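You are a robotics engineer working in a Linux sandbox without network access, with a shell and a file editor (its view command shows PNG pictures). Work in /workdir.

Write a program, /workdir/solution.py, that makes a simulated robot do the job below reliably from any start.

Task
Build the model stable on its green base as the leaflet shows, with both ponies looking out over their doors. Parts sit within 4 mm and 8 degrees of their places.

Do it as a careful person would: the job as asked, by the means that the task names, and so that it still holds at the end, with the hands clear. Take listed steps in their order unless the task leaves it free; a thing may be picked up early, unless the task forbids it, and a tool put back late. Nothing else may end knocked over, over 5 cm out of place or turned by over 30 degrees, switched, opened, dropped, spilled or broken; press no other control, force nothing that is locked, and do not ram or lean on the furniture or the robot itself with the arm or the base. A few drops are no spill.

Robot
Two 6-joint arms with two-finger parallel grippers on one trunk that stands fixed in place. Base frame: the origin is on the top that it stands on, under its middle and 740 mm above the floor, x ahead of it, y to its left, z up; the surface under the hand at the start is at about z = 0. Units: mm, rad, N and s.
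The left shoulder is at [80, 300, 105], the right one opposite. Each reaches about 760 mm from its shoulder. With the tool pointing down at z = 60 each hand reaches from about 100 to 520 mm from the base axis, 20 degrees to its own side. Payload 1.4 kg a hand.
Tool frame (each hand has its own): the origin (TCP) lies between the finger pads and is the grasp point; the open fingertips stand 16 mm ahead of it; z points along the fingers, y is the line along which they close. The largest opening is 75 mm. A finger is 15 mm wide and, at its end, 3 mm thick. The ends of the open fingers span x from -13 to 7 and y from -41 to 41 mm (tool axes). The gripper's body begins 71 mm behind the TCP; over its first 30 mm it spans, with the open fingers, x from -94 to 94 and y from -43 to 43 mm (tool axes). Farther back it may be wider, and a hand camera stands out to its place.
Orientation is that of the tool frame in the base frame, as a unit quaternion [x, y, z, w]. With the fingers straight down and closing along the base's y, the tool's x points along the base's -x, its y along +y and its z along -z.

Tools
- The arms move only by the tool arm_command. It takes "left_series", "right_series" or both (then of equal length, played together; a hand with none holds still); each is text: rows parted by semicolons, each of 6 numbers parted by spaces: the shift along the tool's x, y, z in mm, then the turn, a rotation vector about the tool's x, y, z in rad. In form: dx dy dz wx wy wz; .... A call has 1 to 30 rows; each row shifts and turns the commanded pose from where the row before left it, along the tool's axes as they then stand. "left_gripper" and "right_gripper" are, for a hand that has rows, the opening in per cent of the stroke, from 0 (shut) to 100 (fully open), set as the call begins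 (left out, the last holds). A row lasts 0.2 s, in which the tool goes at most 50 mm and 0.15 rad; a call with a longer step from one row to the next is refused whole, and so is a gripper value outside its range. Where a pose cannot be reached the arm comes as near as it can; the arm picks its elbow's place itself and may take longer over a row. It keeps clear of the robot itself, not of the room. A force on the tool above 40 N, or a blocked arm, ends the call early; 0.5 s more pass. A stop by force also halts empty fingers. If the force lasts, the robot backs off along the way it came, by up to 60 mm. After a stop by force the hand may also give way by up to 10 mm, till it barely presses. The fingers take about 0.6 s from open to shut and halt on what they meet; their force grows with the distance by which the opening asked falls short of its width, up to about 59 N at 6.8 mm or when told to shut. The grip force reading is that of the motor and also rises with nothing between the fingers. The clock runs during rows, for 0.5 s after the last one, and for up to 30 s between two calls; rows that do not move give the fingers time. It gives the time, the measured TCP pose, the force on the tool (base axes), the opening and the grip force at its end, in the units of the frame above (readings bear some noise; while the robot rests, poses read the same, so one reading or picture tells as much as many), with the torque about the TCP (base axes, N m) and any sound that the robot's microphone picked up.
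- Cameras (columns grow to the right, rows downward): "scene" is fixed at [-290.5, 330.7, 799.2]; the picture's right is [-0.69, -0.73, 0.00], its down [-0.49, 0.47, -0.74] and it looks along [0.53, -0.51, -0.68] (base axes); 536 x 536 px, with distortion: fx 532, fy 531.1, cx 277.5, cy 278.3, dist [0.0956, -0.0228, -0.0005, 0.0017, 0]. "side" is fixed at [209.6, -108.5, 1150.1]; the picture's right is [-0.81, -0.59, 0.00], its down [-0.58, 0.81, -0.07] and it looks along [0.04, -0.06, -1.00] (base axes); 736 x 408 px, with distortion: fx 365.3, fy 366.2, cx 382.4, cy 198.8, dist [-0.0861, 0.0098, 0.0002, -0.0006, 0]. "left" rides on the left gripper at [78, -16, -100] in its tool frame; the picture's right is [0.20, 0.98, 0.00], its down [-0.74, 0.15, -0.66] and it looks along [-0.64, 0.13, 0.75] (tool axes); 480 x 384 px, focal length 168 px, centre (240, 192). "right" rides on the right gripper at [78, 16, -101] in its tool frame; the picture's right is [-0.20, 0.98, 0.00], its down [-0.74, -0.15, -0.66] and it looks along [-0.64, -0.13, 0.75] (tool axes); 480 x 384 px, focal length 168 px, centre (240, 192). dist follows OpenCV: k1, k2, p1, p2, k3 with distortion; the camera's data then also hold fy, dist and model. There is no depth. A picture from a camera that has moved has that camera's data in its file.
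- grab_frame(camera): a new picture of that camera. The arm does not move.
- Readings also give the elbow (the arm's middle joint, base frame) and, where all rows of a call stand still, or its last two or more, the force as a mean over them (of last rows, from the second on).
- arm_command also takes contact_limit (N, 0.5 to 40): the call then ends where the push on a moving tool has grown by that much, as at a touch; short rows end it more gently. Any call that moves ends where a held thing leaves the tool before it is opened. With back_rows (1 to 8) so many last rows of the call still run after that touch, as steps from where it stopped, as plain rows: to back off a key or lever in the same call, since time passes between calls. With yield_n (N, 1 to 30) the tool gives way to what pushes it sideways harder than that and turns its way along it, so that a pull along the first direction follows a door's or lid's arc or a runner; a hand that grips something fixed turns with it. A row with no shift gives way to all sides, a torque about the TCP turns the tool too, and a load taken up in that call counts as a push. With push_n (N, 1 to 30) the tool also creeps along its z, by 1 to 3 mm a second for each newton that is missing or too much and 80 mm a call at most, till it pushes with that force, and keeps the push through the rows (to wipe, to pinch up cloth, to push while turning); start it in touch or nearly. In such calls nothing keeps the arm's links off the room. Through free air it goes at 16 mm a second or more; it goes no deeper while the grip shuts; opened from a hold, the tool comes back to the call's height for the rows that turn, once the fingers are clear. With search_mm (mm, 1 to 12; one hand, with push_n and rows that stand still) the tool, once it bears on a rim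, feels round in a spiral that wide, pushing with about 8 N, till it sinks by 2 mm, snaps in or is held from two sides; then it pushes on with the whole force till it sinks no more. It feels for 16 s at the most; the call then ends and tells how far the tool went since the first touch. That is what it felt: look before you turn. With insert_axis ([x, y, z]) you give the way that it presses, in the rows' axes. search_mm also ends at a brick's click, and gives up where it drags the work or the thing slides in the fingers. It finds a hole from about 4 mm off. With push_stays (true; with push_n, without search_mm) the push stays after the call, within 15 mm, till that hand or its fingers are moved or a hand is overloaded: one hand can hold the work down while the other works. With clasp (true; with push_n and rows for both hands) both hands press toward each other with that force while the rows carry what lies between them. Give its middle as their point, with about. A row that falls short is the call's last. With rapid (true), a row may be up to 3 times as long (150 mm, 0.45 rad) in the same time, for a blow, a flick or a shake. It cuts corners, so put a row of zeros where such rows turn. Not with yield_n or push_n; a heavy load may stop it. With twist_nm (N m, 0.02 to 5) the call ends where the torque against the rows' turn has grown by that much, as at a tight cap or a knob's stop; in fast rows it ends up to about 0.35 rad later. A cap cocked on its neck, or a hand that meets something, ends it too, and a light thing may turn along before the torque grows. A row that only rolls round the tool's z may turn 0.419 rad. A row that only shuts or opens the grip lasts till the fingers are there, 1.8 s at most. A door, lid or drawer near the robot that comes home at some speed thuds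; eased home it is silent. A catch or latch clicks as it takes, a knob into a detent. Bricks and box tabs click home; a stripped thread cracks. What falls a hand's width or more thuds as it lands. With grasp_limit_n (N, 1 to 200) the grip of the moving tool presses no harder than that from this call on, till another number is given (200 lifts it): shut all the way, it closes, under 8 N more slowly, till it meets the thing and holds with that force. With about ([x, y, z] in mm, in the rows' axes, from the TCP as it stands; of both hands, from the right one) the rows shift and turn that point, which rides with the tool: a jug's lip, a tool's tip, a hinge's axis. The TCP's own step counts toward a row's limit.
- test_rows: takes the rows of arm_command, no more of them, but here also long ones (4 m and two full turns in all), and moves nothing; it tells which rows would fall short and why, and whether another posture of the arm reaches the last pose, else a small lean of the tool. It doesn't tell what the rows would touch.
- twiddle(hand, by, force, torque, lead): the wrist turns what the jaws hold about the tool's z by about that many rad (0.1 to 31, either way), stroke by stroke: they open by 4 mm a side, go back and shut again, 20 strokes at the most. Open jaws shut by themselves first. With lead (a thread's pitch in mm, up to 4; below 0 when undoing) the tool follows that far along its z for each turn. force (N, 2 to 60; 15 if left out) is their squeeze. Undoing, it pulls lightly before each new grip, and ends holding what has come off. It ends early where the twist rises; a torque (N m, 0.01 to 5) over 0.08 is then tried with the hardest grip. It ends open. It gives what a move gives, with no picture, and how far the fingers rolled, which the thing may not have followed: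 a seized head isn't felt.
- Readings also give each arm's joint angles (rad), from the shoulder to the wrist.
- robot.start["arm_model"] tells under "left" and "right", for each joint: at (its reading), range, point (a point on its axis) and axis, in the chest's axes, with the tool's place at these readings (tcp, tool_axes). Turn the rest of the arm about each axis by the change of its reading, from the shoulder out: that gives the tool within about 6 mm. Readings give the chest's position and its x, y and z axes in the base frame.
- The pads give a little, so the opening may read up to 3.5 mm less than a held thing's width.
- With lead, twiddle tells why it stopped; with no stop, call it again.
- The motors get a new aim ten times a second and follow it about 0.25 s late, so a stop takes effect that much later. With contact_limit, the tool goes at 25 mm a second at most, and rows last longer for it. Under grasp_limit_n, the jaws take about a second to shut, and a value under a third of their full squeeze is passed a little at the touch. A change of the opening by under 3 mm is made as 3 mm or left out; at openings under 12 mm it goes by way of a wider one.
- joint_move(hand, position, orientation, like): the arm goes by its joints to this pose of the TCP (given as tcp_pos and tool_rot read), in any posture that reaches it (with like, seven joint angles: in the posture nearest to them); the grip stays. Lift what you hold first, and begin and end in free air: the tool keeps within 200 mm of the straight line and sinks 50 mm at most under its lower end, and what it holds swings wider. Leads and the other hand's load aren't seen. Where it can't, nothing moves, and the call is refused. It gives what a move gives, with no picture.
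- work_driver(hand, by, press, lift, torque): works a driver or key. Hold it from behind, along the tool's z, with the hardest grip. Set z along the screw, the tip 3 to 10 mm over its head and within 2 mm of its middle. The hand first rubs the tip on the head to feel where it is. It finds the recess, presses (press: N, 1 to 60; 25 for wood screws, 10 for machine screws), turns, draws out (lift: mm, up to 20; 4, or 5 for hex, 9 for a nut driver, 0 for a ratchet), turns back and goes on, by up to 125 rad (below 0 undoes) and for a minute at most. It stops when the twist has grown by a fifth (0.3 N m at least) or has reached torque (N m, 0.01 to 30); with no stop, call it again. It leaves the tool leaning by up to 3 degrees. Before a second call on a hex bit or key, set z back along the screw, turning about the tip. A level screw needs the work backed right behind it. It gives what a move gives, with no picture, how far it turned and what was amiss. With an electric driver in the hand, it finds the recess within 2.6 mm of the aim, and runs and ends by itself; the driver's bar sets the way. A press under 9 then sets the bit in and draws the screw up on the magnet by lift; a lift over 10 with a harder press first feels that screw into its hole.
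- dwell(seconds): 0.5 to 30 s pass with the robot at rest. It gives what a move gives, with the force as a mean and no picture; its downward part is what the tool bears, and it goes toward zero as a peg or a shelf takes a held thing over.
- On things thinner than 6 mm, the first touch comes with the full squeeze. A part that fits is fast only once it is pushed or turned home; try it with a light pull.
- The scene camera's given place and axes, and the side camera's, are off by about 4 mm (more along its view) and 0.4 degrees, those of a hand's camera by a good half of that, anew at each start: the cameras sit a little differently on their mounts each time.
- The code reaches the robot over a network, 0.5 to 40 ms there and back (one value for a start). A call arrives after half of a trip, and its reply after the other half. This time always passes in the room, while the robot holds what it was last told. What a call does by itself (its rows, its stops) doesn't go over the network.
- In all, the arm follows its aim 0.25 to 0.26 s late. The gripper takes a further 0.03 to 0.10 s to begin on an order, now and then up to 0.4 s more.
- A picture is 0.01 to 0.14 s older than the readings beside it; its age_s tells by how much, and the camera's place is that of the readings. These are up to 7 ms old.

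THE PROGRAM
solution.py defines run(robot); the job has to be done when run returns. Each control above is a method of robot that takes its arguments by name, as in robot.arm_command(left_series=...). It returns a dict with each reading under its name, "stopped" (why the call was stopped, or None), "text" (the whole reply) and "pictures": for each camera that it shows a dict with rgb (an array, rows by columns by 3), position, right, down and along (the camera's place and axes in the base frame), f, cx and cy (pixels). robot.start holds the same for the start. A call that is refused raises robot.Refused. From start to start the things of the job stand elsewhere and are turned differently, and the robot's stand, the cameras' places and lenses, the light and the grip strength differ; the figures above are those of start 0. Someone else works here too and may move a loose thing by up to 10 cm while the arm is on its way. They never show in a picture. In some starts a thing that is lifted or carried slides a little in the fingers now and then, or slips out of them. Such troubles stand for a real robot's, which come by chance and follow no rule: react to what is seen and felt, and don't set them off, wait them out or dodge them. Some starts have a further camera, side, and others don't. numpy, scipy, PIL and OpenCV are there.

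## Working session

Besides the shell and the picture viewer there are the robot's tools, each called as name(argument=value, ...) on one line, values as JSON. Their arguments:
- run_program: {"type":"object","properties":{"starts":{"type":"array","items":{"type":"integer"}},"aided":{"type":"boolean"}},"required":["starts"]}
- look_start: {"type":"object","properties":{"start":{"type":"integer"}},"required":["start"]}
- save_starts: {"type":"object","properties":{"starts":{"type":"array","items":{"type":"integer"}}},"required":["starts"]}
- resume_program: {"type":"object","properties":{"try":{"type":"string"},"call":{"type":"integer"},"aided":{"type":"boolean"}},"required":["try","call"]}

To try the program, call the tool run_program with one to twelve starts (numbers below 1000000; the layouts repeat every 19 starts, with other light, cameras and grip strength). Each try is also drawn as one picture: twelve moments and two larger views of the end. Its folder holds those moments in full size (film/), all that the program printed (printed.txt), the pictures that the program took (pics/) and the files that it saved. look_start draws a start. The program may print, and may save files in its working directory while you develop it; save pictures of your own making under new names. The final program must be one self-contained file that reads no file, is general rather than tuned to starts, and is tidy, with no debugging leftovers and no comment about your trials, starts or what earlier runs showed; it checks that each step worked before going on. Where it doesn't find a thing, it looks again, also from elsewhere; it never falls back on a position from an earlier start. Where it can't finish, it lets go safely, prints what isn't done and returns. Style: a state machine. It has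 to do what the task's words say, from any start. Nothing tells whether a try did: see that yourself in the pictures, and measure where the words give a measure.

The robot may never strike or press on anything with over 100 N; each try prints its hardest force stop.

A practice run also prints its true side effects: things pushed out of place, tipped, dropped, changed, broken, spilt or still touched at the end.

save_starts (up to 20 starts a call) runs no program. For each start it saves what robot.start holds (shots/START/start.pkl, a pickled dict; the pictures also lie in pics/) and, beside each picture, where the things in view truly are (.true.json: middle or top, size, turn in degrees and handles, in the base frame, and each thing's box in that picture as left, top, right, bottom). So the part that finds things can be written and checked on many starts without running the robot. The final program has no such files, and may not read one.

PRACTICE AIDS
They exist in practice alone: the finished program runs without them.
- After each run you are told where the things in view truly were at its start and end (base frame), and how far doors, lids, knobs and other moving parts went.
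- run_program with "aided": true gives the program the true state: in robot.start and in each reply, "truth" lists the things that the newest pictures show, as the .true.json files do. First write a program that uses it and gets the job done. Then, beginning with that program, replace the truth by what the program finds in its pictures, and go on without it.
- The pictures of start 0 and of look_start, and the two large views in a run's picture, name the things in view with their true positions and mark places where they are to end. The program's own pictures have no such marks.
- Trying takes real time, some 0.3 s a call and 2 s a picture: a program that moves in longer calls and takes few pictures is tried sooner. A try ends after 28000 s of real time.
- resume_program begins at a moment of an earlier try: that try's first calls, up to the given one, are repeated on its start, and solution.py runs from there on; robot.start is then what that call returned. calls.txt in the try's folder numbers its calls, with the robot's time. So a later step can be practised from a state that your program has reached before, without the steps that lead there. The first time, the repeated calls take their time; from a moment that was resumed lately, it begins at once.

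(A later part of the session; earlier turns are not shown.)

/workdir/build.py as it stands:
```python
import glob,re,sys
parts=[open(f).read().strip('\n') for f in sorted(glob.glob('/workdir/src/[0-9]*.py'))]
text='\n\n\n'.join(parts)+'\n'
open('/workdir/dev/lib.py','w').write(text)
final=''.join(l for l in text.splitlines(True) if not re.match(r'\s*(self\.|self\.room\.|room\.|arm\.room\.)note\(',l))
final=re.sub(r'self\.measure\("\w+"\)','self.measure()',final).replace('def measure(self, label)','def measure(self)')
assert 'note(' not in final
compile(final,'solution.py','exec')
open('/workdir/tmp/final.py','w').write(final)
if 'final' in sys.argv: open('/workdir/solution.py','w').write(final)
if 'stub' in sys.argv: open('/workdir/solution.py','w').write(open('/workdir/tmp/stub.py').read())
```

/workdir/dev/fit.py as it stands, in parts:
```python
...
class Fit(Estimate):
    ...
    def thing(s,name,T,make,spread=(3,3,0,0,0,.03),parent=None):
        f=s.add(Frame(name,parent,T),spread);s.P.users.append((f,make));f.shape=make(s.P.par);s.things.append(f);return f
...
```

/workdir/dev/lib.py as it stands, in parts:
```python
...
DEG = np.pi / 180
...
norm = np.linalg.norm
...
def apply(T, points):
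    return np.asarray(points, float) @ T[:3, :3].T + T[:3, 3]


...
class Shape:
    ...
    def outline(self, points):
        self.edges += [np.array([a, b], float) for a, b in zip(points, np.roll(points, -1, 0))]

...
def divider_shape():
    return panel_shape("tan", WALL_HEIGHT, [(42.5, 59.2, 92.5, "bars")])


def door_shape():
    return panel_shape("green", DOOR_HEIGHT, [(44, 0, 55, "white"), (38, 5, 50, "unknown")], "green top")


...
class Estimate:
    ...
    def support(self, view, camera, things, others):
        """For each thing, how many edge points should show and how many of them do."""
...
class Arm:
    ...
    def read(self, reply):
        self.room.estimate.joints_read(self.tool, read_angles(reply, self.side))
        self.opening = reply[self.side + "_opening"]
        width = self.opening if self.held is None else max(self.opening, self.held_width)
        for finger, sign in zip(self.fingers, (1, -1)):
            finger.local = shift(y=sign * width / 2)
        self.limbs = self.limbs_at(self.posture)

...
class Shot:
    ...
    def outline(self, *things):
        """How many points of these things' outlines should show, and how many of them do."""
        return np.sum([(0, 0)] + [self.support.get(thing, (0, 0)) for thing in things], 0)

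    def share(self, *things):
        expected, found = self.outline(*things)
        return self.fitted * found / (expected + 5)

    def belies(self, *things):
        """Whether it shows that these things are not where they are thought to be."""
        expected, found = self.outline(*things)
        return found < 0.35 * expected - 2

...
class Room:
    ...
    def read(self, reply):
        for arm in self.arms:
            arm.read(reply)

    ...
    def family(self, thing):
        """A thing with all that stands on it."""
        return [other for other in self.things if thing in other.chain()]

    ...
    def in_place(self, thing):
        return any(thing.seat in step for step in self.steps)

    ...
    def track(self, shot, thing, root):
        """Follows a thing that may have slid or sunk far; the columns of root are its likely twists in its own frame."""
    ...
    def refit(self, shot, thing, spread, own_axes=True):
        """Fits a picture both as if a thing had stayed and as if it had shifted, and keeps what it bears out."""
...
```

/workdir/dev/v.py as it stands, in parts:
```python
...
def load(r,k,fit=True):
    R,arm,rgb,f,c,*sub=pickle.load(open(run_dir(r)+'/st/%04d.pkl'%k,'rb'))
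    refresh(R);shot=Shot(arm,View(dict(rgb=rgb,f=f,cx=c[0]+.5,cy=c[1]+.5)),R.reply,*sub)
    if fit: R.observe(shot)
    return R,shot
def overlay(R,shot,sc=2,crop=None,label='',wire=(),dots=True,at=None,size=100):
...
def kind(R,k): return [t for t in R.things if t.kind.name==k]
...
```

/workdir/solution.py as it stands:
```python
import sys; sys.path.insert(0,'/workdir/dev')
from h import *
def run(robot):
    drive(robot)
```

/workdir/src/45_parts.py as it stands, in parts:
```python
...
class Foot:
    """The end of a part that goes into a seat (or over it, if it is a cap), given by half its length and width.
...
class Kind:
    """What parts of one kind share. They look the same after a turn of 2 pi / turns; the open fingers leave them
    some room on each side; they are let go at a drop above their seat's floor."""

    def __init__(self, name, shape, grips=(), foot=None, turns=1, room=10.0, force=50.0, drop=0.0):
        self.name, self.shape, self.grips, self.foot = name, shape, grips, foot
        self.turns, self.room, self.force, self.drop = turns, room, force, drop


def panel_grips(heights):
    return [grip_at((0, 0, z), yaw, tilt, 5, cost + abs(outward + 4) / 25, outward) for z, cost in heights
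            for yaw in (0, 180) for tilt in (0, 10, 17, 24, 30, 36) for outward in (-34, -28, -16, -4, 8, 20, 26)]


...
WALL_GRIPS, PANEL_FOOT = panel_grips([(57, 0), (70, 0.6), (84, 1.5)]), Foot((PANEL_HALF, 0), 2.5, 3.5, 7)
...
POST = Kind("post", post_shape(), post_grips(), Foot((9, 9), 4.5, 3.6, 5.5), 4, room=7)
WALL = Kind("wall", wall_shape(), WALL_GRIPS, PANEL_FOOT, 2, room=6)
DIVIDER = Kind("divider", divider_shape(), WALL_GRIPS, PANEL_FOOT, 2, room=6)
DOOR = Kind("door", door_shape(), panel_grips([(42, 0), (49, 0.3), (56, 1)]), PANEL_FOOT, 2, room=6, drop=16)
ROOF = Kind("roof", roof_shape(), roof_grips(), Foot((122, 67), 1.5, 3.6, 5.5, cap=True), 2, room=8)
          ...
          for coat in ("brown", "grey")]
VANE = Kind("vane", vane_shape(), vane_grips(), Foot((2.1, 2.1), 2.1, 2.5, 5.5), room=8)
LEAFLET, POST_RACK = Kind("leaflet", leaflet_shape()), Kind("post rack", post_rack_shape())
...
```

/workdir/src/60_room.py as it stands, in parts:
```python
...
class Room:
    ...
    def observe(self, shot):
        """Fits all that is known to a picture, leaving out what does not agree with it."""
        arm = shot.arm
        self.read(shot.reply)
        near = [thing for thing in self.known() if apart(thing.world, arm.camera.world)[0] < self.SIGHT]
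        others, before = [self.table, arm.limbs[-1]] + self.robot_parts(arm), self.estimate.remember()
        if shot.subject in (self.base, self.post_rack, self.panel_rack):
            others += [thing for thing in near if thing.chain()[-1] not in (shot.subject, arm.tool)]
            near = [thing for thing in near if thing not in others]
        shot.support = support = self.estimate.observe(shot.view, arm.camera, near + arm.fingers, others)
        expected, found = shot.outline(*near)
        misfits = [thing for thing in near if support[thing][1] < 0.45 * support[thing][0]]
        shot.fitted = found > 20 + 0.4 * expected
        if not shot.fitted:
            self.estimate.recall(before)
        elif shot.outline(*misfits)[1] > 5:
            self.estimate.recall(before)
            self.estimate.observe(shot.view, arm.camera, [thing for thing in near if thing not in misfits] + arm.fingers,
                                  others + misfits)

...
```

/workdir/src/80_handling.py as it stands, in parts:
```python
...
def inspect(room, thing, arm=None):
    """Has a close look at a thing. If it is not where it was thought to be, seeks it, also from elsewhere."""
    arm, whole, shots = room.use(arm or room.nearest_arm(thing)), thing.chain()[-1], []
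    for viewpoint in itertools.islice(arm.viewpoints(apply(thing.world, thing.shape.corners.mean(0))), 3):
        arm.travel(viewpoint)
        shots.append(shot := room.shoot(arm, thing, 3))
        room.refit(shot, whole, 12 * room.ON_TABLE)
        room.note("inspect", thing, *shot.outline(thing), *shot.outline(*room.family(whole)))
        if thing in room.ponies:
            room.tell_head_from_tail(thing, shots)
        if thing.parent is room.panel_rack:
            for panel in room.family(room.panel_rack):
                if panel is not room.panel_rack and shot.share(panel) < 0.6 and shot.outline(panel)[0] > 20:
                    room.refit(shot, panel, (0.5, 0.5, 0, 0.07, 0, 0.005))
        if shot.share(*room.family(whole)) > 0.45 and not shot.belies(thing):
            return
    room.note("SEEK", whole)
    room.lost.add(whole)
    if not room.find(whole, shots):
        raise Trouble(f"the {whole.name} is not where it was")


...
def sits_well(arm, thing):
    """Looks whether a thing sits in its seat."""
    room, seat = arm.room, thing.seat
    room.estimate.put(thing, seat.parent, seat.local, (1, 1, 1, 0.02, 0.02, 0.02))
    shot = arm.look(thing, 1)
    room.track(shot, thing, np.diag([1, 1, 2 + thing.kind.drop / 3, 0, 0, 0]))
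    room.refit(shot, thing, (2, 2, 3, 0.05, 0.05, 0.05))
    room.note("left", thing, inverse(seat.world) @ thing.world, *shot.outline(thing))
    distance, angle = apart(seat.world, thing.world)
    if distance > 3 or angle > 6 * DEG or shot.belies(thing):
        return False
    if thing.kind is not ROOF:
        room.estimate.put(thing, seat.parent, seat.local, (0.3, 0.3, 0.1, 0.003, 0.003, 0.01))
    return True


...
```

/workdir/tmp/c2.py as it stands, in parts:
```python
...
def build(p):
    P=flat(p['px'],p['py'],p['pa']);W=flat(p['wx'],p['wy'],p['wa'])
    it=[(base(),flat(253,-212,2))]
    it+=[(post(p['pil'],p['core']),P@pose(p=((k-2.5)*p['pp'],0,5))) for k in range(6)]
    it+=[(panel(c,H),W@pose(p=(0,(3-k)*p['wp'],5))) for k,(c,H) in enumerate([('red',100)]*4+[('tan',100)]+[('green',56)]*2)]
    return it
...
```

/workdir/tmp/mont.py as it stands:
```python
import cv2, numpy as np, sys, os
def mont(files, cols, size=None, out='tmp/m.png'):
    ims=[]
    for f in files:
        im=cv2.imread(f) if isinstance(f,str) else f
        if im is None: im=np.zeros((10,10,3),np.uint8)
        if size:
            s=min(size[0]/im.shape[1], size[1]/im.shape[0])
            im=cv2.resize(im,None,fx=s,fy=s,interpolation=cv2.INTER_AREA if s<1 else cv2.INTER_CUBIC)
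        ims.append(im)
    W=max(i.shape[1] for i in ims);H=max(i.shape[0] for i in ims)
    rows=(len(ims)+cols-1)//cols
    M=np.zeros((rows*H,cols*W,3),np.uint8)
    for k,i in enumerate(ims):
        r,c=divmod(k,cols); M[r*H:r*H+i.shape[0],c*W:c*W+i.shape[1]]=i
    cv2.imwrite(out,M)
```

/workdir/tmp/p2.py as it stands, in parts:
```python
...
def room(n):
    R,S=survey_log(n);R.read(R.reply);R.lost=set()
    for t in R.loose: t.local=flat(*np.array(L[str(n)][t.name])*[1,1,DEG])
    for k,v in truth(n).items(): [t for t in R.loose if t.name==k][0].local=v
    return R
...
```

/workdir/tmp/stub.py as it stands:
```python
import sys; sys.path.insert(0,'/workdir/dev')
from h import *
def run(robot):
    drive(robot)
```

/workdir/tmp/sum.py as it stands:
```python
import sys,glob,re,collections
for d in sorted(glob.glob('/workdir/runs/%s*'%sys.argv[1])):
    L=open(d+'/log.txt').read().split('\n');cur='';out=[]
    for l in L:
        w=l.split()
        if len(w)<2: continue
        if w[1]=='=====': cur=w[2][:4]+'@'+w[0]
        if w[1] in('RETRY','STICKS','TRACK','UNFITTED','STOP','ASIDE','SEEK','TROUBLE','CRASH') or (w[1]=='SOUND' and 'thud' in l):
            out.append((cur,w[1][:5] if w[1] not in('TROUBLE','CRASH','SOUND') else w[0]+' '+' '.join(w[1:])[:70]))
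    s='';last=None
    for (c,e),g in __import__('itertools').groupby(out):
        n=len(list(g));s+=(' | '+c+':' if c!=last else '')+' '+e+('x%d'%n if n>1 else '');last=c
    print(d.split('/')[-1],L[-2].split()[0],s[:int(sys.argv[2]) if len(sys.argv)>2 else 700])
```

View /workdir/tmp/m.png

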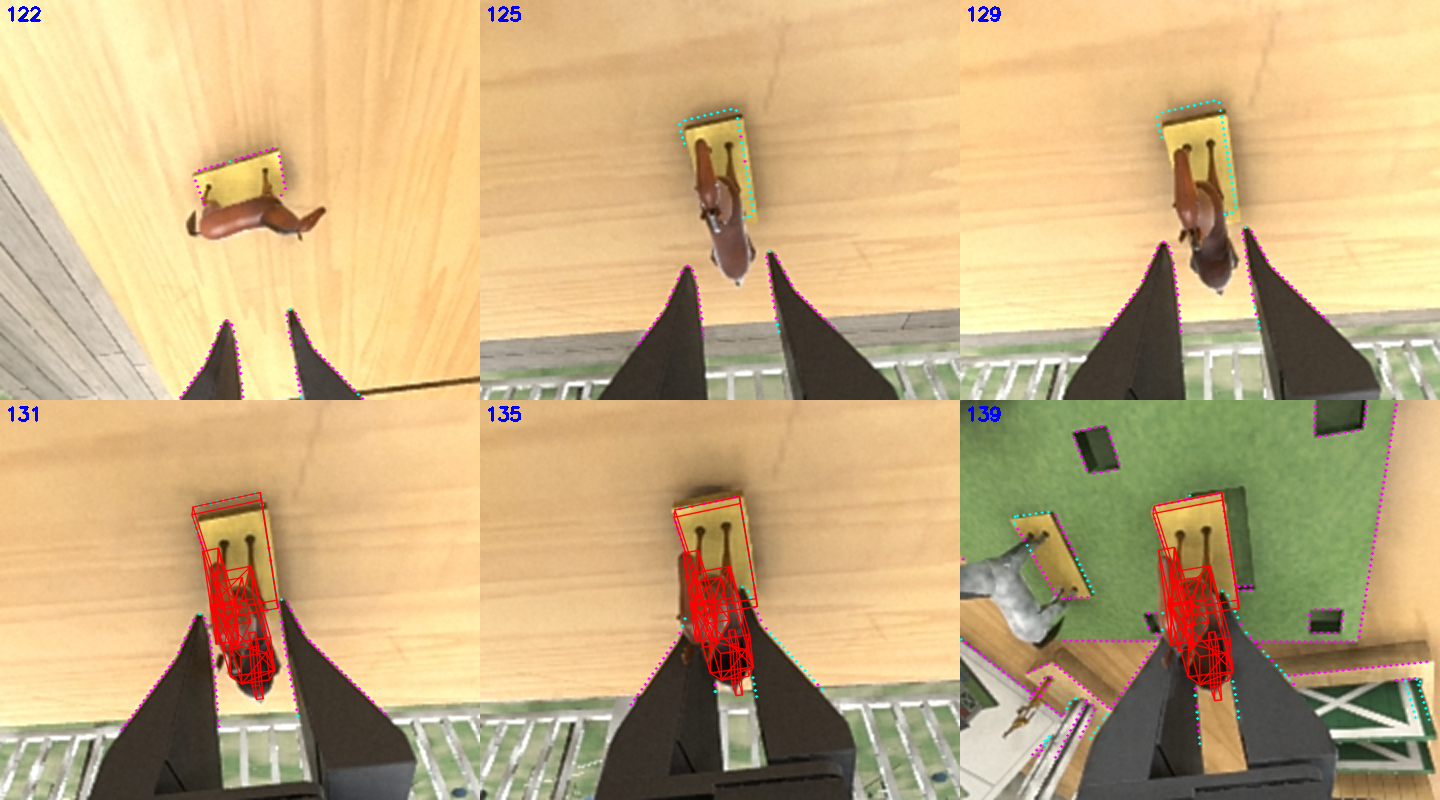

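```bash
cd /workdir; sed -i 's/shot.fitted = found > 20 + 0.4 \* expected/shot.fitted = found > 0.4 * expected + np.sqrt(2 * expected)/' src/60_room.py; python build.py; awk '$1>=768' runs/029_start116/log.txt | cut -c1-150
```

```text
769 > check
770 refit door 0.00 0.00
770 left door [0.0 0.0 -0.0 -0.0 -0.0 -0.0] 3 0
770 > choose
770 > prepare
773 refit post rack 0.95 0.95
773 inspect vane 11 9 144 142
773 > turn
773 ===== swivel False 0.69
778 take vane [3.6 0.6 1.5 0.2 0.1 0.0] 8 5 215 210
780 take vane [1.3 0.7 1.6 0.4 0.6 0.1] 11 5 216 202
782 take vane [0.5 -0.2 1.9 0.3 0.6 -0.1] 16 10 219 204
784 opening 4.5
788 > check
789 TRACK vane 0.13 [1.4 -2.4 -2.9 0.0 0.0 0.0]
789 refit vane 0.45 0.62
789 left vane [1.4 -3.1 -2.2 0.7 -0.6 0.8] 16 13
791 TRACK vane 0.13 [0.4 -1.2 -4.4 0.0 0.0 0.0]
791 refit vane 0.50 0.47
791 left vane [0.2 -1.5 -4.6 0.3 -0.2 -0.1] 11 8
791 TROUBLE the vane does not sit well
791 > recover
791 > choose
791 > prepare
793 refit post rack 0.93 0.93
793 inspect vane 12 7 143 138
793 > plan
796 refit roof 0.82 0.81
796 inspect roof 201 168 201 168
796 ===== roof [0.0 25.0] left True [29.6 0.0 55.6 174.7 -0.0 -43.5] 2.12
796 > pick
803 take roof [0.4 0.3 1.7 0.0 0.3 -0.2] 195 194 195 194
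805 take roof [-1.7 -0.4 -0.4 0.1 0.1 0.1] 202 199 202 199
807 take roof [-3.6 -0.2 -3.6 -0.1 -0.2 0.3] 211 207 211 207
809 take roof [-0.9 -0.1 1.2 -0.2 -0.3 0.3] 212 207 212 207
811 opening 25.8
813 in hand roof [0.5 0.2 -1.4 0.2 0.3 -0.4] 207 199 opening 25.8
813 > place
813 signs [-1.0 -1.0]
816 refit roof 0.91 0.91
816 hold [30.3 -0.3 54.2 -174.2 0.5 44.0] 193 180 0 0
818 hover [-1.3 4.2 2.5 -4.5] [1.4 -1.9 -0.0]
820 hover [-1.3 2.1 1.4 -3.9] [2.0 -1.9 -0.4]
822 hover [0.7 2.2 5.0 -1.9] [2.4 -1.4 0.1]
824 dip [0.5 3.8 -4.7 -3.7] [2.0 -1.5 0.1]
826 push [-2.1 -3.2 -4.9 1.8] [3.3 -1.7 -0.2]
828 righted [2.8 -3.9 -2.9 3.1] [1.1 0.8 -0.2]
828 RETRY
830 refit roof 0.90 0.90
830 hold [30.1 -0.2 54.3 -174.1 0.5 44.0] 195 180 0 0
832 hover [0.7 1.2 3.8 -2.4] [2.4 -1.7 -0.2]
834 dip [0.8 2.9 -4.4 -2.4] [2.0 -1.5 0.2]
836 push [-3.1 -2.2 -6.7 1.7] [2.9 -2.0 -0.0]
838 righted [0.9 -4.1 -6.4 1.5] [0.4 0.0 -0.6]
840 lower [0.8 -2.3 -6.9 0.2] [0.1 -0.0 -0.5]
843 > check
844 refit roof 0.87 0.87
844 left roof [-0.1 0.1 -0.5 0.1 -0.0 -0.1] 174 156
844 > choose
844 > plan
846 refit post rack 0.94 0.93
846 inspect vane 13 9 142 138
846 ===== vane [0.0 0.0] left True [31.2 0.0 36.6 166.9 -0.0 -67.4] 3.12
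846 > pick
851 take vane [2.4 -1.3 1.4 -0.5 0.2 0.0] 19 18 78 54
853 take vane [1.9 1.0 -0.7 -0.1 0.3 0.3] 25 22 96 69
855 take vane [0.4 1.0 -0.1 -0.1 -0.0 0.7] 30 25 116 93
857 opening 4.5
859 in hand vane [-0.3 0.0 0.2 0.0 0.0 -0.0] 38 30 opening 4.5
859 > place
859 signs [-1.0 -1.0]
862 refit vane 0.72 0.79
862 hold [31.0 -0.0 36.7 -166.8 -0.0 67.5] 38 31 186 168
864 hover [3.9 3.5 6.3 3.2] [16.2 -15.9 -0.1]
866 dip [2.7 2.6 -0.5 2.2] [16.0 -16.0 -0.3]
868 push [-4.1 -4.0 -1.7 -4.3] [15.2 -14.7 0.4]
868 RETRY
870 refit vane 0.67 0.69
870 hold [31.2 -0.1 36.5 -166.7 0.0 67.7] 38 29 190 168
872 hover [0.7 -0.4 5.4 -0.7] [15.7 -16.0 0.4]
874 hover [2.2 1.5 5.2 1.2] [16.2 -15.8 -0.0]
876 dip [2.5 1.5 -2.2 1.2] [16.1 -16.0 -0.1]
878 push [-0.4 -0.6 -2.2 -0.9] [16.1 -15.3 -0.1]
880 righted [-1.8 -0.8 -12.8 -0.7] [-1.2 -0.2 0.5]
882 lower [0.6 0.3 -13.8 0.3] [-0.3 0.0 -0.1]
885 > check
886 refit vane 0.71 0.71
886 left vane [0.0 0.3 -0.1 0.3 0.1 0.0] 29 24
886 > choose
886 > finish
887 > report
```

```bash
cd /workdir; cat > tmp/t.py <<'E'
from v import *
r='029_start116';ims=[]
for k in (778,782,789,791,851,886):
    R,shot=load(r,k);p=R.vane
    print(k,shot.fitted,{t.name:tuple(map(int,v)) for t,v in shot.support.items() if v[0]})
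    ims.append(overlay(R,shot,4,label=k,wire=[p] if k in (789,791) else [],at=apply(p.world,(0,0,35)),size=(110,100)))
mont(ims,3)
E
./r tmp/t.py
```

```text
778 True {'post rack': (207, 205), 'vane': (8, 5), 'finger': (43, 39)}
782 True {'post rack': (203, 194), 'vane': (16, 10), 'finger': (43, 42)}
789 True {'post rack': (72, 66), 'vane': (22, 2), 'finger': (44, 38)}
791 True {'post rack': (131, 129), 'vane': (15, 4), 'finger': (24, 23)}
851 True {'post rack': (59, 36), 'vane': (19, 18), 'finger': (15, 12)}
886 True {'roof': (123, 104), 'vane': (29, 25)}
```

View /workdir/tmp/m.png

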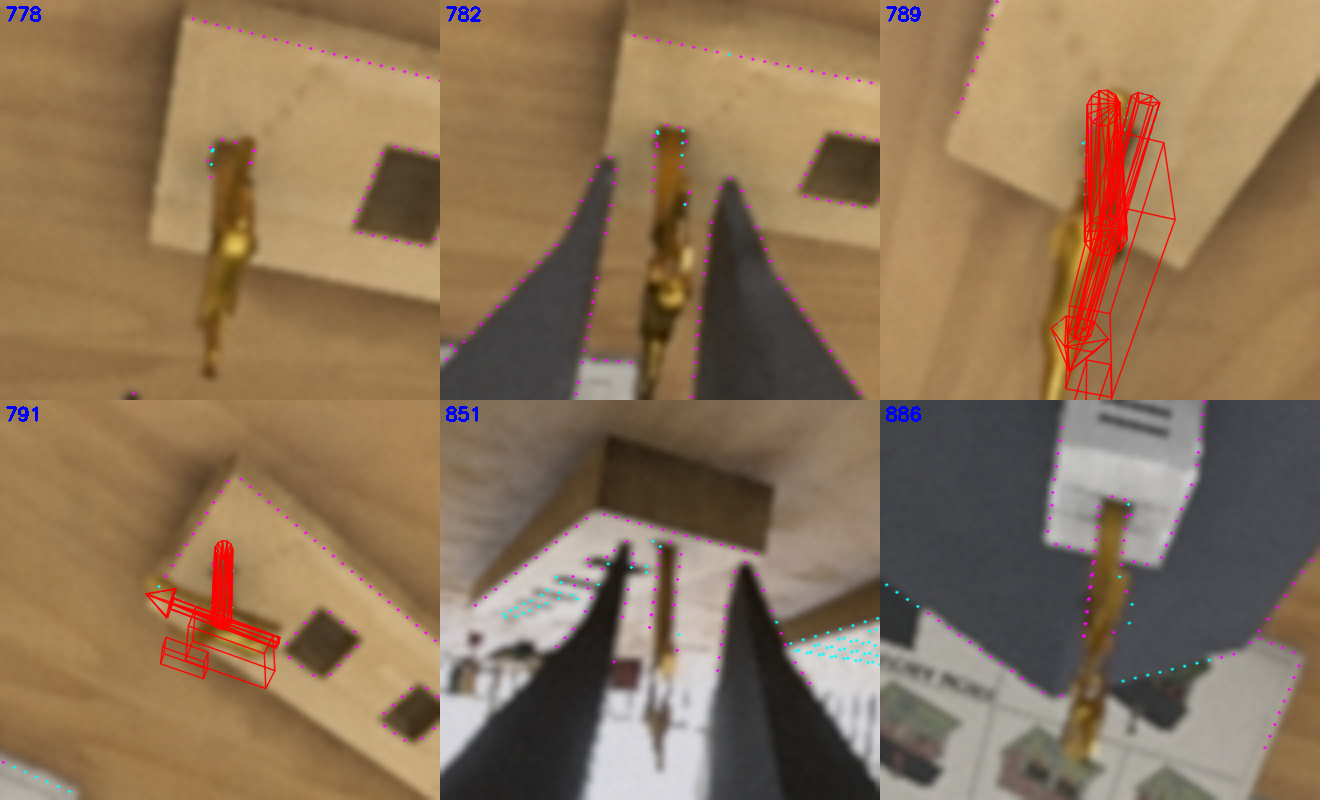

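```bash
cd /workdir; python - <<'E'
def sub(f,a,b):
    s=open(f).read();assert a in s,(f,a);open(f,'w').write(s.replace(a,b))
sub('src/45_parts.py','''    some room on each side; they are let go at a drop above their seat's floor."""

    def __init__(self, name, shape, grips=(), foot=None, turns=1, room=10.0, force=50.0, drop=0.0):
        self.name, self.shape, self.grips, self.foot = name, shape, grips, foot
        self.turns, self.room, self.force, self.drop = turns, room, force, drop
''','''    some room on each side; they are let go at a drop above their seat's floor; in a rack they may lean about x and y."""

    def __init__(self, name, shape, grips=(), foot=None, turns=1, room=10.0, force=50.0, drop=0.0, leans=(0, 0)):
        self.name, self.shape, self.grips, self.foot = name, shape, grips, foot
        self.turns, self.room, self.force, self.drop, self.leans = turns, room, force, drop, leans
''')
sub('src/45_parts.py','''WALL_GRIPS, PANEL_FOOT, 2, room=6)
DIVIDER = Kind("divider", divider_shape(), WALL_GRIPS, PANEL_FOOT, 2, room=6)
DOOR = Kind("door", door_shape(), panel_grips([(42, 0), (49, 0.3), (56, 1)]), PANEL_FOOT, 2, room=6, drop=16)''','''WALL_GRIPS, PANEL_FOOT, 2, room=6, leans=(0.07, 0))
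DIVIDER = Kind("divider", divider_shape(), WALL_GRIPS, PANEL_FOOT, 2, room=6, leans=(0.07, 0))
DOOR = Kind("door", door_shape(), panel_grips([(42, 0), (49, 0.3), (56, 1)]), PANEL_FOOT, 2, room=6, drop=16, leans=(0.07, 0))''')
sub('src/45_parts.py','Foot((2.1, 2.1), 2.1, 2.5, 5.5), room=8)','Foot((2.1, 2.1), 2.1, 2.5, 5.5), room=8, leans=(0.05, 0.05))')
sub('src/80_handling.py','''        if thing.parent is room.panel_rack:
            for panel in room.family(room.panel_rack):
                if panel is not room.panel_rack and shot.share(panel) < 0.6 and shot.outline(panel)[0] > 20:
                    room.refit(shot, panel, (0.5, 0.5, 0, 0.07, 0, 0.005))
''','''        for part in room.family(whole) * (whole is not room.base):
            expected, found = shot.outline(part)
            if any(part.kind.leans) and found < 0.7 * expected - 4:
                room.refit(shot, part, (0.5, 0.5, 0, *part.kind.leans, 0.005))
''')
sub('src/80_handling.py','''    room.track(shot, thing, np.diag([1, 1, 2 + thing.kind.drop / 3, 0, 0, 0]))
''','''    leans = np.multiply(thing.kind.leans, not room.in_place(thing))
    room.track(shot, thing, np.diag([1, 1, 2 + thing.kind.drop / 3, *leans, 0]))
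''')
sub('src/80_handling.py','''    if distance > 3 or angle > 6 * DEG or shot.belies(thing):
        return False
    if thing.kind is not ROOF:
''','''    if distance > 3 or angle > 6 * DEG + norm(leans) or shot.belies(thing):
        return False
    if thing.kind is not ROOF and not leans.any():
''')
E
python build.py stub; cat > tmp/t.py <<'E'
from v import *
r='029_start116';ims=[]
for k in (789,791):
    R,shot=load(r,k,False);p=R.vane
    R.shoot=lambda *a:shot
    print(sits_well(shot.arm,p))
    ims.append(overlay(R,shot,4,label=k,wire=[p],at=apply(p.world,(0,0,35)),size=(110,100)))
mont(ims,3)
E
./r tmp/t.py; ./r dev/fake.py 2,9 | tail -5
```

```text
refit vane 0.08 0.53
left vane [0.1 -1.7 -0.1 2.5 0.1 0.7] 10 8
True
TRACK vane 0.18 [0.2 0.2 -0.6 3.9 0.6 0.0]
refit vane 0.50 0.50
left vane [0.1 -0.0 -0.7 4.3 0.5 -0.0] 13 9
True
The stable is built.
2 placed 18 calls 464 pics 301 rows 3502 retries 0 57s 0 [] 
The stable is built.
9 placed 18 calls 473 pics 298 rows 3816 retries 0 52s 0 [] 
```

View /workdir/tmp/m.png

```text
The path /workdir/tmp/m.png does not exist. Please provide a valid path.
```

run_program(starts=[191,193,195,196,197,199], aided=true)

```text
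start 191: the program ran to its end; ended at 1914 s after 1240 calls; force stops 0; side effects: none; picture: runs/030_start191/film.png
truly, at the start (base frame, mm): stable base middle [279.0, -263.0, 8.0], turned -160.0 degrees; grooved post middle [427.0, 248.0, 64.0], turned -97.0 degrees; grooved post middle [420.0, 201.0, 64.0], turned -97.0 degrees; grooved post middle [414.0, 153.0, 64.0], turned -97.0 degrees; grooved post middle [408.0, 106.0, 64.0], turned -97.0 degrees; grooved post middle [402.0, 58.0, 64.0], turned -97.0 degrees; grooved post middle [396.0, 10.0, 64.0], turned -97.0 degrees; red wall middle [287.0, 186.0, 55.0], turned -9.0 degrees; red wall middle [281.0, 147.0, 55.0], turned -9.0 degrees; red wall middle [275.0, 109.0, 55.0], turned -9.0 degrees; red wall middle [270.0, 70.0, 55.0], turned -9.0 degrees; stall divider middle [264.0, 31.0, 55.0], turned -9.0 degrees; green half door middle [258.0, -7.0, 33.0], turned -9.0 degrees; green half door middle [252.0, -46.0, 33.0], turned -9.0 degrees; brown pony middle [240.0, -471.0, 39.0], turned 30.0 degrees; grey pony middle [290.0, -578.0, 39.0], turned 31.0 degrees
truly, at the end (base frame, mm): stable base middle [195.0, -20.0, 8.0], turned -136.0 degrees; grooved post middle [90.0, -73.0, 63.0], turned 133.0 degrees; grooved post middle [169.0, 4.0, 65.0], turned 133.0 degrees; grooved post middle [173.0, -158.0, 63.0], turned -137.0 degrees; grooved post middle [253.0, -83.0, 64.0], turned -136.0 degrees; grooved post middle [258.0, 81.0, 63.0], turned -136.0 degrees; grooved post middle [334.0, 1.0, 63.0], turned -136.0 degrees; red wall middle [130.0, -115.0, 67.0], turned -46.0 degrees; red wall middle [213.0, -121.0, 66.0], turned 43.0 degrees; red wall middle [294.0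, -48.0, 79.0], turned 43.0 degrees; red wall middle [296.0, 42.0, 66.0], turned -46.0 degrees; stall divider middle [211.0, -35.0, 74.0], turned -41.0 degrees; green half door middle [131.0, -35.0, 45.0], turned 44.0 degrees; green half door middle [211.0, 41.0, 62.0], turned 41.0 degrees; brown pony middle [248.0, 4.0, 51.0], turned 133.0 degrees; grey pony middle [169.0, -72.0, 51.0], turned 134.0 degrees
Not in place: roof, vane (not found: post rack).

start 193: the program ran to its end; ended at 1454 s after 960 calls; force stops 0; side effects: none; picture: runs/030_start193/film.png
truly, at the start (base frame, mm): stable base middle [360.0, -158.0, 8.0], turned 177.0 degrees; grooved post middle [474.0, 296.0, 64.0], turned -100.0 degrees; grooved post middle [465.0, 249.0, 64.0], turned -100.0 degrees; grooved post middle [457.0, 202.0, 64.0], turned -100.0 degrees; grooved post middle [448.0, 155.0, 64.0], turned -100.0 degrees; grooved post middle [440.0, 107.0, 64.0], turned -100.0 degrees; grooved post middle [431.0, 60.0, 64.0], turned -100.0 degrees; red wall middle [277.0, 276.0, 55.0], turned -16.0 degrees; red wall middle [266.0, 238.0, 55.0], turned -16.0 degrees; red wall middle [254.0, 201.0, 55.0], turned -16.0 degrees; red wall middle [243.0, 163.0, 55.0], turned -16.0 degrees; stall divider middle [232.0, 126.0, 55.0], turned -16.0 degrees; green half door middle [221.0, 89.0, 33.0], turned -16.0 degrees; green half door middle [210.0, 51.0, 33.0], turned -16.0 degrees; brown pony middle [321.0, -427.0, 39.0], turned -6.0 degrees; grey pony middle [193.0, -544.0, 39.0], turned -74.0 degrees
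truly, at the end (base frame, mm): stable base middle [329.0, -142.0, 8.0], turned 161.0 degrees; grooved post middle [199.0, -182.0, 63.0], turned 161.0 degrees; grooved post middle [304.0, -218.0, 63.0], turned 161.0 degrees; grooved post middle [235.0, -79.0, 63.0], turned -109.0 degrees; grooved post middle [339.0, -114.0, 63.0], turned -109.0 degrees; grooved post middle [408.0, -254.0, 63.0], turned -109.0 degrees; grooved post middle [443.0, -149.0, 63.0], turned -109.0 degrees; red wall middle [252.0, -201.0, 66.0], turned -19.0 degrees; red wall middle [217.0, -131.0, 66.0], turned -109.0 degrees; red wall middle [356.0, -236.0, 66.0], turned -19.0 degrees; red wall middle [426.0, -201.0, 66.0], turned 72.0 degrees; stall divider middle [321.0, -165.0, 66.0], turned 71.0 degrees; green half door middle [288.0, -96.0, 44.0], turned -19.0 degrees; green half door middle [391.0, -131.0, 44.0], turned -19.0 degrees; brown pony middle [375.0, -178.0, 51.0], turned 71.0 degrees; grey pony middle [271.0, -143.0, 51.0], turned 71.0 degrees
The stable is built.

start 195: the program ran to its end; ended at 1245 s after 787 calls; force stops 0; side effects: st wall rack tipped; picture: runs/030_start195/film.png
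truly, at the start (base frame, mm): stable base middle [269.0, 246.0, 8.0], turned -89.0 degrees; grooved post middle [487.0, 667.0, 64.0], turned -104.0 degrees; grooved post middle [475.0, 621.0, 64.0], turned -104.0 degrees; grooved post middle [463.0, 574.0, 64.0], turned -104.0 degrees; grooved post middle [451.0, 528.0, 64.0], turned -104.0 degrees; grooved post middle [439.0, 481.0, 64.0], turned -104.0 degrees; grooved post middle [427.0, 435.0, 64.0], turned -104.0 degrees; red wall middle [159.0, 683.0, 55.0], turned 32.0 degrees; red wall middle [180.0, 650.0, 55.0], turned 32.0 degrees; red wall middle [197.0, 621.0, 55.0], turned 32.0 degrees; red wall middle [222.0, 584.0, 55.0], turned 32.0 degrees; stall divider middle [243.0, 551.0, 55.0], turned 32.0 degrees; green half door middle [264.0, 518.0, 33.0], turned 32.0 degrees; green half door middle [285.0, 486.0, 33.0], turned 32.0 degrees; brown pony middle [163.0, 67.0, 39.0], turned 176.0 degrees; grey pony middle [342.0, 3.0, 39.0], turned -166.0 degrees
truly, at the end (base frame, mm): stable base middle [184.0, 79.0, 8.0], turned -94.0 degrees; grooved post middle [156.0, 188.0, 64.0], turned 87.0 degrees; grooved post middle [150.0, 75.0, 63.0], turned 176.0 degrees; grooved post middle [277.0, 182.0, 64.0], turned 176.0 degrees; grooved post middle [269.0, 70.0, 63.0], turned 177.0 degrees; grooved post middle [147.0, -31.0, 63.0], turned 86.0 degrees; grooved post middle [261.0, -39.0, 63.0], turned 86.0 degrees; red wall middle [215.0, 598.0, 3.0], turned 33.0 degrees; red wall middle [274.0, 128.0, 67.0], turned -94.0 degrees; red wall middle [265.0, 15.0, 69.0], turned -95.0 degrees; red wall middle [202.0, -35.0, 67.0], turned -4.0 degrees; stall divider middle [208.0, 71.0, 67.0], turned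 -3.0 degrees; green half door middle [202.0, 140.0, 99.0], turned 4.0 degrees; green half door middle [199.0, 102.0, 106.0], turned 4.0 degrees; brown pony middle [203.0, 110.0, 37.0], turned 170.0 degrees; grey pony middle [200.0, 22.0, 51.0], turned 176.0 degrees
Not in place: wall, door, door, roof, vane (not found: panel rack).

start 196: the program ran to its end; ended at 1399 s after 892 calls; force stops 0; side effects: none; picture: runs/030_start196/film.png
truly, at the start (base frame, mm): stable base middle [291.0, -253.0, 8.0], turned -89.0 degrees; grooved post middle [407.0, 237.0, 64.0], turned -80.0 degrees; grooved post middle [415.0, 189.0, 64.0], turned -80.0 degrees; grooved post middle [423.0, 142.0, 64.0], turned -80.0 degrees; grooved post middle [431.0, 95.0, 64.0], turned -80.0 degrees; grooved post middle [439.0, 47.0, 64.0], turned -80.0 degrees; grooved post middle [447.0, 0.0, 64.0], turned -80.0 degrees; red wall middle [260.0, 180.0, 55.0], turned -3.0 degrees; red wall middle [258.0, 141.0, 55.0], turned -3.0 degrees; red wall middle [255.0, 102.0, 55.0], turned -3.0 degrees; red wall middle [253.0, 63.0, 55.0], turned -3.0 degrees; stall divider middle [251.0, 24.0, 55.0], turned -3.0 degrees; green half door middle [249.0, -15.0, 33.0], turned -3.0 degrees; green half door middle [246.0, -54.0, 33.0], turned -3.0 degrees; brown pony middle [190.0, -448.0, 39.0], turned -78.0 degrees; grey pony middle [301.0, -583.0, 39.0], turned 142.0 degrees
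truly, at the end (base frame, mm): stable base middle [293.0, -279.0, 8.0], turned -139.0 degrees; grooved post middle [190.0, -328.0, 63.0], turned -139.0 degrees; grooved post middle [273.0, -256.0, 63.0], turned 131.0 degrees; grooved post middle [262.0, -412.0, 63.0], turned -139.0 degrees; grooved post middle [345.0, -340.0, 63.0], turned -49.0 degrees; grooved post middle [356.0, -184.0, 63.0], turned -139.0 degrees; grooved post middle [428.0, -267.0, 63.0], turned -139.0 degrees; red wall middle [227.0, -370.0, 66.0], turned -49.0 degrees; red wall middle [304.0, -375.0, 66.0], turned 41.0 degrees; red wall middle [386.0, -304.0, 66.0], turned 41.0 degrees; red wall middle [393.0, -226.0, 66.0], turned -49.0 degrees; stall divider middle [310.0, -298.0, 66.0], turned -49.0 degrees; green half door middle [232.0, -292.0, 44.0], turned 41.0 degrees; green half door middle [314.0, -220.0, 44.0], turned 41.0 degrees; brown pony middle [348.0, -258.0, 51.0], turned 131.0 degrees; grey pony middle [264.0, -330.0, 51.0], turned 131.0 degrees
The stable is built.

start 197: the program ran to its end; ended at 1151 s after 797 calls; force stops 0; side effects: none; picture: runs/030_start197/film.png
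truly, at the start (base frame, mm): stable base middle [412.0, -298.0, 8.0], turned -92.0 degrees; grooved post middle [370.0, 211.0, 64.0], turned -94.0 degrees; grooved post middle [367.0, 164.0, 64.0], turned -94.0 degrees; grooved post middle [363.0, 116.0, 64.0], turned -94.0 degrees; grooved post middle [360.0, 68.0, 64.0], turned -94.0 degrees; grooved post middle [356.0, 20.0, 64.0], turned -94.0 degrees; grooved post middle [352.0, -28.0, 64.0], turned -94.0 degrees; red wall middle [140.0, 69.0, 55.0], turned 23.0 degrees; red wall middle [155.0, 33.0, 55.0], turned 23.0 degrees; red wall middle [170.0, -3.0, 55.0], turned 23.0 degrees; red wall middle [185.0, -39.0, 55.0], turned 23.0 degrees; stall divider middle [200.0, -75.0, 55.0], turned 23.0 degrees; green half door middle [215.0, -111.0, 33.0], turned 23.0 degrees; green half door middle [230.0, -147.0, 33.0], turned 23.0 degrees; brown pony middle [249.0, -415.0, 39.0], turned -117.0 degrees; grey pony middle [217.0, -259.0, 39.0], turned -43.0 degrees
truly, at the end (base frame, mm): stable base middle [392.0, -352.0, 8.0], turned -54.0 degrees; grooved post middle [304.0, -280.0, 63.0], turned -144.0 degrees; grooved post middle [368.0, -370.0, 63.0], turned -144.0 degrees; grooved post middle [393.0, -215.0, 63.0], turned -144.0 degrees; grooved post middle [458.0, -305.0, 63.0], turned -144.0 degrees; grooved post middle [432.0, -459.0, 63.0], turned 126.0 degrees; grooved post middle [522.0, -395.0, 63.0], turned 126.0 degrees; red wall middle [349.0, -248.0, 66.0], turned 36.0 degrees; red wall middle [426.0, -261.0, 66.0], turned -54.0 degrees; red wall middle [490.0, -350.0, 66.0], turned -54.0 degrees; red wall middle [477.0, -427.0, 66.0], turned 36.0 degrees; stall divider middle [413.0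, -337.0, 66.0], turned 36.0 degrees; green half door middle [337.0, -325.0, 44.0], turned -54.0 degrees; green half door middle [401.0, -414.0, 44.0], turned -54.0 degrees; brown pony middle [376.0, -295.0, 51.0], turned -144.0 degrees; grey pony middle [440.0, -385.0, 51.0], turned -145.0 degrees
The stable is built.

start 199: the program ran to its end; ended at 1232 s after 782 calls; force stops 0; side effects: none; picture: runs/030_start199/film.png
truly, at the start (base frame, mm): stable base middle [321.0, -255.0, 8.0], turned 178.0 degrees; grooved post middle [363.0, 157.0, 64.0], turned -66.0 degrees; grooved post middle [382.0, 113.0, 64.0], turned -66.0 degrees; grooved post middle [402.0, 69.0, 64.0], turned -66.0 degrees; grooved post middle [422.0, 25.0, 64.0], turned -66.0 degrees; grooved post middle [442.0, -18.0, 64.0], turned -66.0 degrees; grooved post middle [461.0, -62.0, 64.0], turned -66.0 degrees; red wall middle [138.0, 128.0, 55.0], turned 12.0 degrees; red wall middle [146.0, 90.0, 55.0], turned 12.0 degrees; red wall middle [154.0, 52.0, 55.0], turned 12.0 degrees; red wall middle [162.0, 14.0, 55.0], turned 12.0 degrees; stall divider middle [170.0, -25.0, 55.0], turned 12.0 degrees; green half door middle [178.0, -63.0, 33.0], turned 12.0 degrees; green half door middle [186.0, -101.0, 33.0], turned 12.0 degrees; brown pony middle [150.0, -437.0, 39.0], turned 101.0 degrees; grey pony middle [225.0, -553.0, 39.0], turned -62.0 degrees
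truly, at the end (base frame, mm): stable base middle [305.0, -279.0, 8.0], turned -136.0 degrees; grooved post middle [205.0, -333.0, 63.0], turned -136.0 degrees; grooved post middle [285.0, -257.0, 63.0], turned -46.0 degrees; grooved post middle [281.0, -413.0, 63.0], turned -136.0 degrees; grooved post middle [361.0, -336.0, 63.0], turned -46.0 degrees; grooved post middle [364.0, -181.0, 63.0], turned -46.0 degrees; grooved post middle [441.0, -260.0, 63.0], turned -46.0 degrees; red wall middle [244.0, -373.0, 66.0], turned -46.0 degrees; red wall middle [322.0, -374.0, 66.0], turned 44.0 degrees; red wall middle [401.0, -298.0, 66.0], turned 44.0 degrees; red wall middle [403.0, -220.0, 66.0], turned -46.0 degrees; stall divider middle [324.0, -297.0, 66.0], turned -46.0 degrees; green half door middle [246.0, -294.0, 44.0], turned 43.0 degrees; green half door middle [325.0, -219.0, 44.0], turned 44.0 degrees; brown pony middle [359.0, -255.0, 51.0], turned 134.0 degrees; grey pony middle [279.0, -331.0, 51.0], turned 134.0 degrees
The stable is built.
```

```bash
cd /workdir
python tmp/sum.py 030 1500
```

```text
030_start191 1240  | : UNFIT 38 TROUBLE the base is not where it was SEEK | post@314: TRACK | post@390: RETRY | wall@534: UNFIT STICK UNFIT STICK UNFIT STICK UNFIT TRACK | wall@589: RETRY | wall@635: RETRYx5 723 TROUBLE the wall does not go in | wall@785: STICKx2 UNFIT | door@836: RETRY UNFITx2 | door@889: UNFIT STICK UNFIT STICK UNFIT STICK | roof@959: RETRYx5 1032 TROUBLE the roof does not go in RETRYx5 1092 TROUBLE the roof does not go in 1097 TROUBLE there is no place for the roof SEEK 1103 TROUBLE the base is not where it was TRACKx2 1134 TROUBLE not found: base ASIDE SEEK 1179 TROUBLE the post rack is not where it was 1210 TROUBLE not found: post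 rack 1240 TROUBLE not found: post rack
030_start193 960  | brow@89: TRACK | grey@122: TRACK | post@156: 168 TROUBLE the fingers do not get to the post | post@172: TRACK | post@349: TRACK | wall@458: 492 TROUBLE no hand can bring the wall to its place | wall@541: RETRY | wall@671: RETRY | wall@715: TRACK | door@757: TRACK | door@806: TRACK | swiv@852: TRACK | roof@877: TRACK RETRY
030_start195 787  | trou@57: UNFITx2 TRACK UNFIT | brow@125: TRACK RETRY TRACK | post@277: TRACK | post@317: TRACK | wall@433: STICKx3 | wall@481: RETRY | wall@532: RETRY | wall@589: TRACK UNFIT 606 TROUBLE the base is not where it was SEEK 612 TROUBLE the base is not where it was ASIDE 644 TROUBLE the panel rack is not where it was SEEK 650 TROUBLE the panel rack is not where it was 680 TROUBLE not found: panel rack 711 TROUBLE not found: panel rack 741 TROUBLE not found: panel rack 772 TROUBLE not found: panel rack
030_start196 892  | : UNFIT 38 TROUBLE the base is not where it was SEEK | brow@97: TRACK | post@305: TRACK | post@342: TRACK | post@376: TRACK RETRY | wall@459: TRACK | wall@540: TRACK | roof@774: RETRYx4 | vane@854: TRACK
030_start197 797  | grey@88: TRACK | post@156: RETRY | post@202: RETRY | divi@395: TRACK | wall@433: TRACK | wall@479: TRACK UNFIT | wall@525: RETRY | vane@754: RETRY
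030_start199 782  | trou@56: RETRY | brow@99: TRACKx2 | grey@131: TRACK | wall@440: RETRY | door@650: TRACK | swiv@687: 703 TROUBLE the right hand finds no wayx4 | roof@706: TRACK RETRY
```

View /workdir/runs/030_start191/film.png

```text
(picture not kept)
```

```bash
cd /workdir; awk '$1>=495 && $1<=640' runs/030_start191/log.txt | grep -v '>' | cut -c1-130
```

```text
496 take wall [3.8 -5.5 0.9 0.7 0.3 -0.6] 75 1 983 766
498 take wall [2.4 -2.4 1.7 0.3 0.2 0.1] 84 1 1004 787
500 opening 4.2
502 in hand wall [-1.5 0.1 -1.6 -0.3 0.4 0.3] 115 96 opening 4.2
502 set
502 signs [-1.0 0.0]
505 refit wall 0.82 0.87
505 hold [18.3 0.2 51.9 0.5 -155.8 0.3] 109 94 630 493
507 hover [2.1 -1.2 4.4 -0.7] [-0.4 -3.7 0.3]
509 hover [2.4 -0.9 4.8 -0.8] [-0.1 -4.0 0.1]
511 hover [2.5 -0.9 4.9 -0.8] [-0.2 -4.1 0.1]
513 hover [2.6 -1.0 4.9 -0.8] [-0.2 -4.2 0.1]
515 hover [2.8 -0.3 5.0 -0.5] [-0.0 -4.3 -0.1]
517 dip [2.3 0.4 -1.7 0.3] [0.0 -4.1 -0.0]
519 push [-0.2 -1.4 -3.5 -1.8] [-0.1 -4.4 -0.2]
521 righted [0.9 1.2 -8.6 1.1] [0.2 -0.4 -0.1]
523 lower [0.1 -0.5 -39.7 -0.8] [-0.4 0.1 -0.2]
525 lower [1.8 -0.5 -74.2 -1.1] [-0.1 -0.3 -0.3]
527 lower [0.9 -0.5 -106.4 -0.1] [-0.0 -0.1 0.2]
531 refit wall 0.58 0.53
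531 left wall [-0.0 -0.4 -0.4 -0.1 -0.1 0.6] 83 51
534 refit panel rack 0.89 0.89
534 inspect wall 152 142 862 768
534 refit door 0.56 0.55
534 ===== wall [-55.0 80.0] right True [12.8 0.0 55.7 -0.0 -163.0 -0.0] 3.94
541 take wall [1.0 0.3 -1.1 -0.2 -0.1 0.2] 382 288 1215 990
543 take wall [5.9 -5.0 3.8 0.7 0.4 -0.1] 215 195 1269 1060
545 take wall [3.0 -3.8 3.2 0.9 0.2 -0.4] 90 1 1035 809
547 take wall [-0.4 2.0 -3.2 -0.5 -0.1 0.2] 123 6 1074 812
549 opening 4.2
551 in hand wall [0.8 -0.1 3.3 0.1 -0.3 -0.1] 130 111 opening 4.2
551 set
551 signs [-1.0 0.0]
555 refit wall 0.86 0.86
555 hold [13.7 -0.2 59.0 0.1 -163.1 -0.2] 124 111 564 436
557 hover [0.4 -0.2 7.6 -0.2] [0.5 -3.5 0.0]
559 hover [0.1 0.3 8.3 0.1] [0.1 -3.7 -0.1]
561 hover [0.1 0.3 7.3 0.1] [0.1 -3.7 -0.1]
563 hover [1.8 0.5 7.1 0.5] [0.2 -4.1 0.0]
565 dip [1.4 -0.0 -2.8 -0.4] [0.1 -3.9 -0.2]
567 push [-1.3 1.3 -3.5 1.3] [-0.1 -3.7 0.0]
569 righted [-0.0 -0.9 -12.3 -1.2] [0.6 0.5 -0.2]
571 lower [2.5 1.1 -38.0 1.7] [-0.2 -0.1 0.4]
573 lower [4.8 0.9 -70.9 1.5] [-0.2 -0.8 0.4]
575 UNFITTED
575 lower [6.0 1.1 -99.5 1.4] [0.2 -1.4 0.2]
575 STICKS
578 UNFITTED
578 lower [5.0 0.3 -99.4 0.5] [-0.0 -1.8 0.1]
578 STICKS
581 UNFITTED
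581 lower [6.3 0.5 -99.4 0.9] [-0.3 -2.2 0.2]
581 STICKS
586 UNFITTED
586 TRACK wall 0.21 [-1.0 1.4 1.3 0.0 0.0 0.0]
586 refit wall 0.00 0.00
586 left wall [-1.0 1.4 1.3 0.0 -0.0 0.0] 129 88
589 refit panel rack 0.84 0.84
589 inspect wall 158 133 765 643
589 refit door 0.60 0.66
589 ===== wall [55.0 80.0] left False [6.0 0.0 56.8 -0.0 -170.0 -0.0] 2.29
594 take wall [1.1 -2.5 0.7 -0.2 0.1 0.3] 149 132 943 832
596 take wall [-0.1 -0.5 -0.8 -0.1 -0.1 -0.2] 144 127 891 790
598 take wall [-2.6 0.4 -0.6 -0.1 -0.1 -0.4] 129 118 778 729
600 opening 4.2
602 in hand wall [3.7 -0.7 0.4 1.2 1.3 -0.6] 131 113 opening 4.2
602 set
602 signs [1.0 0.0]
605 refit wall 0.66 0.70
605 hold [11.9 -1.8 56.9 -1.1 -168.3 -1.6] 138 95 857 766
607 hover [2.9 0.1 5.9 -0.5] [-0.0 4.4 0.3]
609 dip [3.4 -0.3 -3.7 -0.7] [-0.2 4.4 0.2]
611 push [3.6 -0.3 -3.6 -0.1] [0.1 4.8 -0.1]
613 righted [2.1 -0.6 -0.3 -0.1] [-1.0 0.3 -0.3]
613 RETRY
615 refit wall 0.58 0.67
615 hold [14.9 -1.3 56.0 -1.5 -166.3 -1.0] 136 95 960 860
617 hover [1.0 1.5 6.2 1.5] [0.8 3.3 -0.0]
619 hover [0.4 1.8 6.3 1.6] [0.4 3.4 0.1]
621 hover [1.6 -0.0 6.2 -0.0] [0.0 3.7 -0.0]
623 dip [2.3 0.7 -2.4 0.6] [0.1 4.0 0.0]
625 push [2.7 0.1 -2.7 0.9] [0.0 4.7 -0.5]
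627 righted [2.6 -0.3 -15.5 -0.4] [-0.3 1.5 0.1]
629 lower [2.5 -0.8 -14.7 -0.6] [-0.3 0.8 -0.1]
633 refit wall 0.85 0.85
633 left wall [-0.1 -0.3 0.2 -0.1 0.5 -0.7] 134 118
635 refit panel rack 0.92 0.92
635 inspect wall 156 150 820 762
635 refit door 0.55 0.54
635 ===== wall [55.0 80.0] right True [19.5 0.0 53.7 -0.0 -156.0 -0.0] 3.01
```

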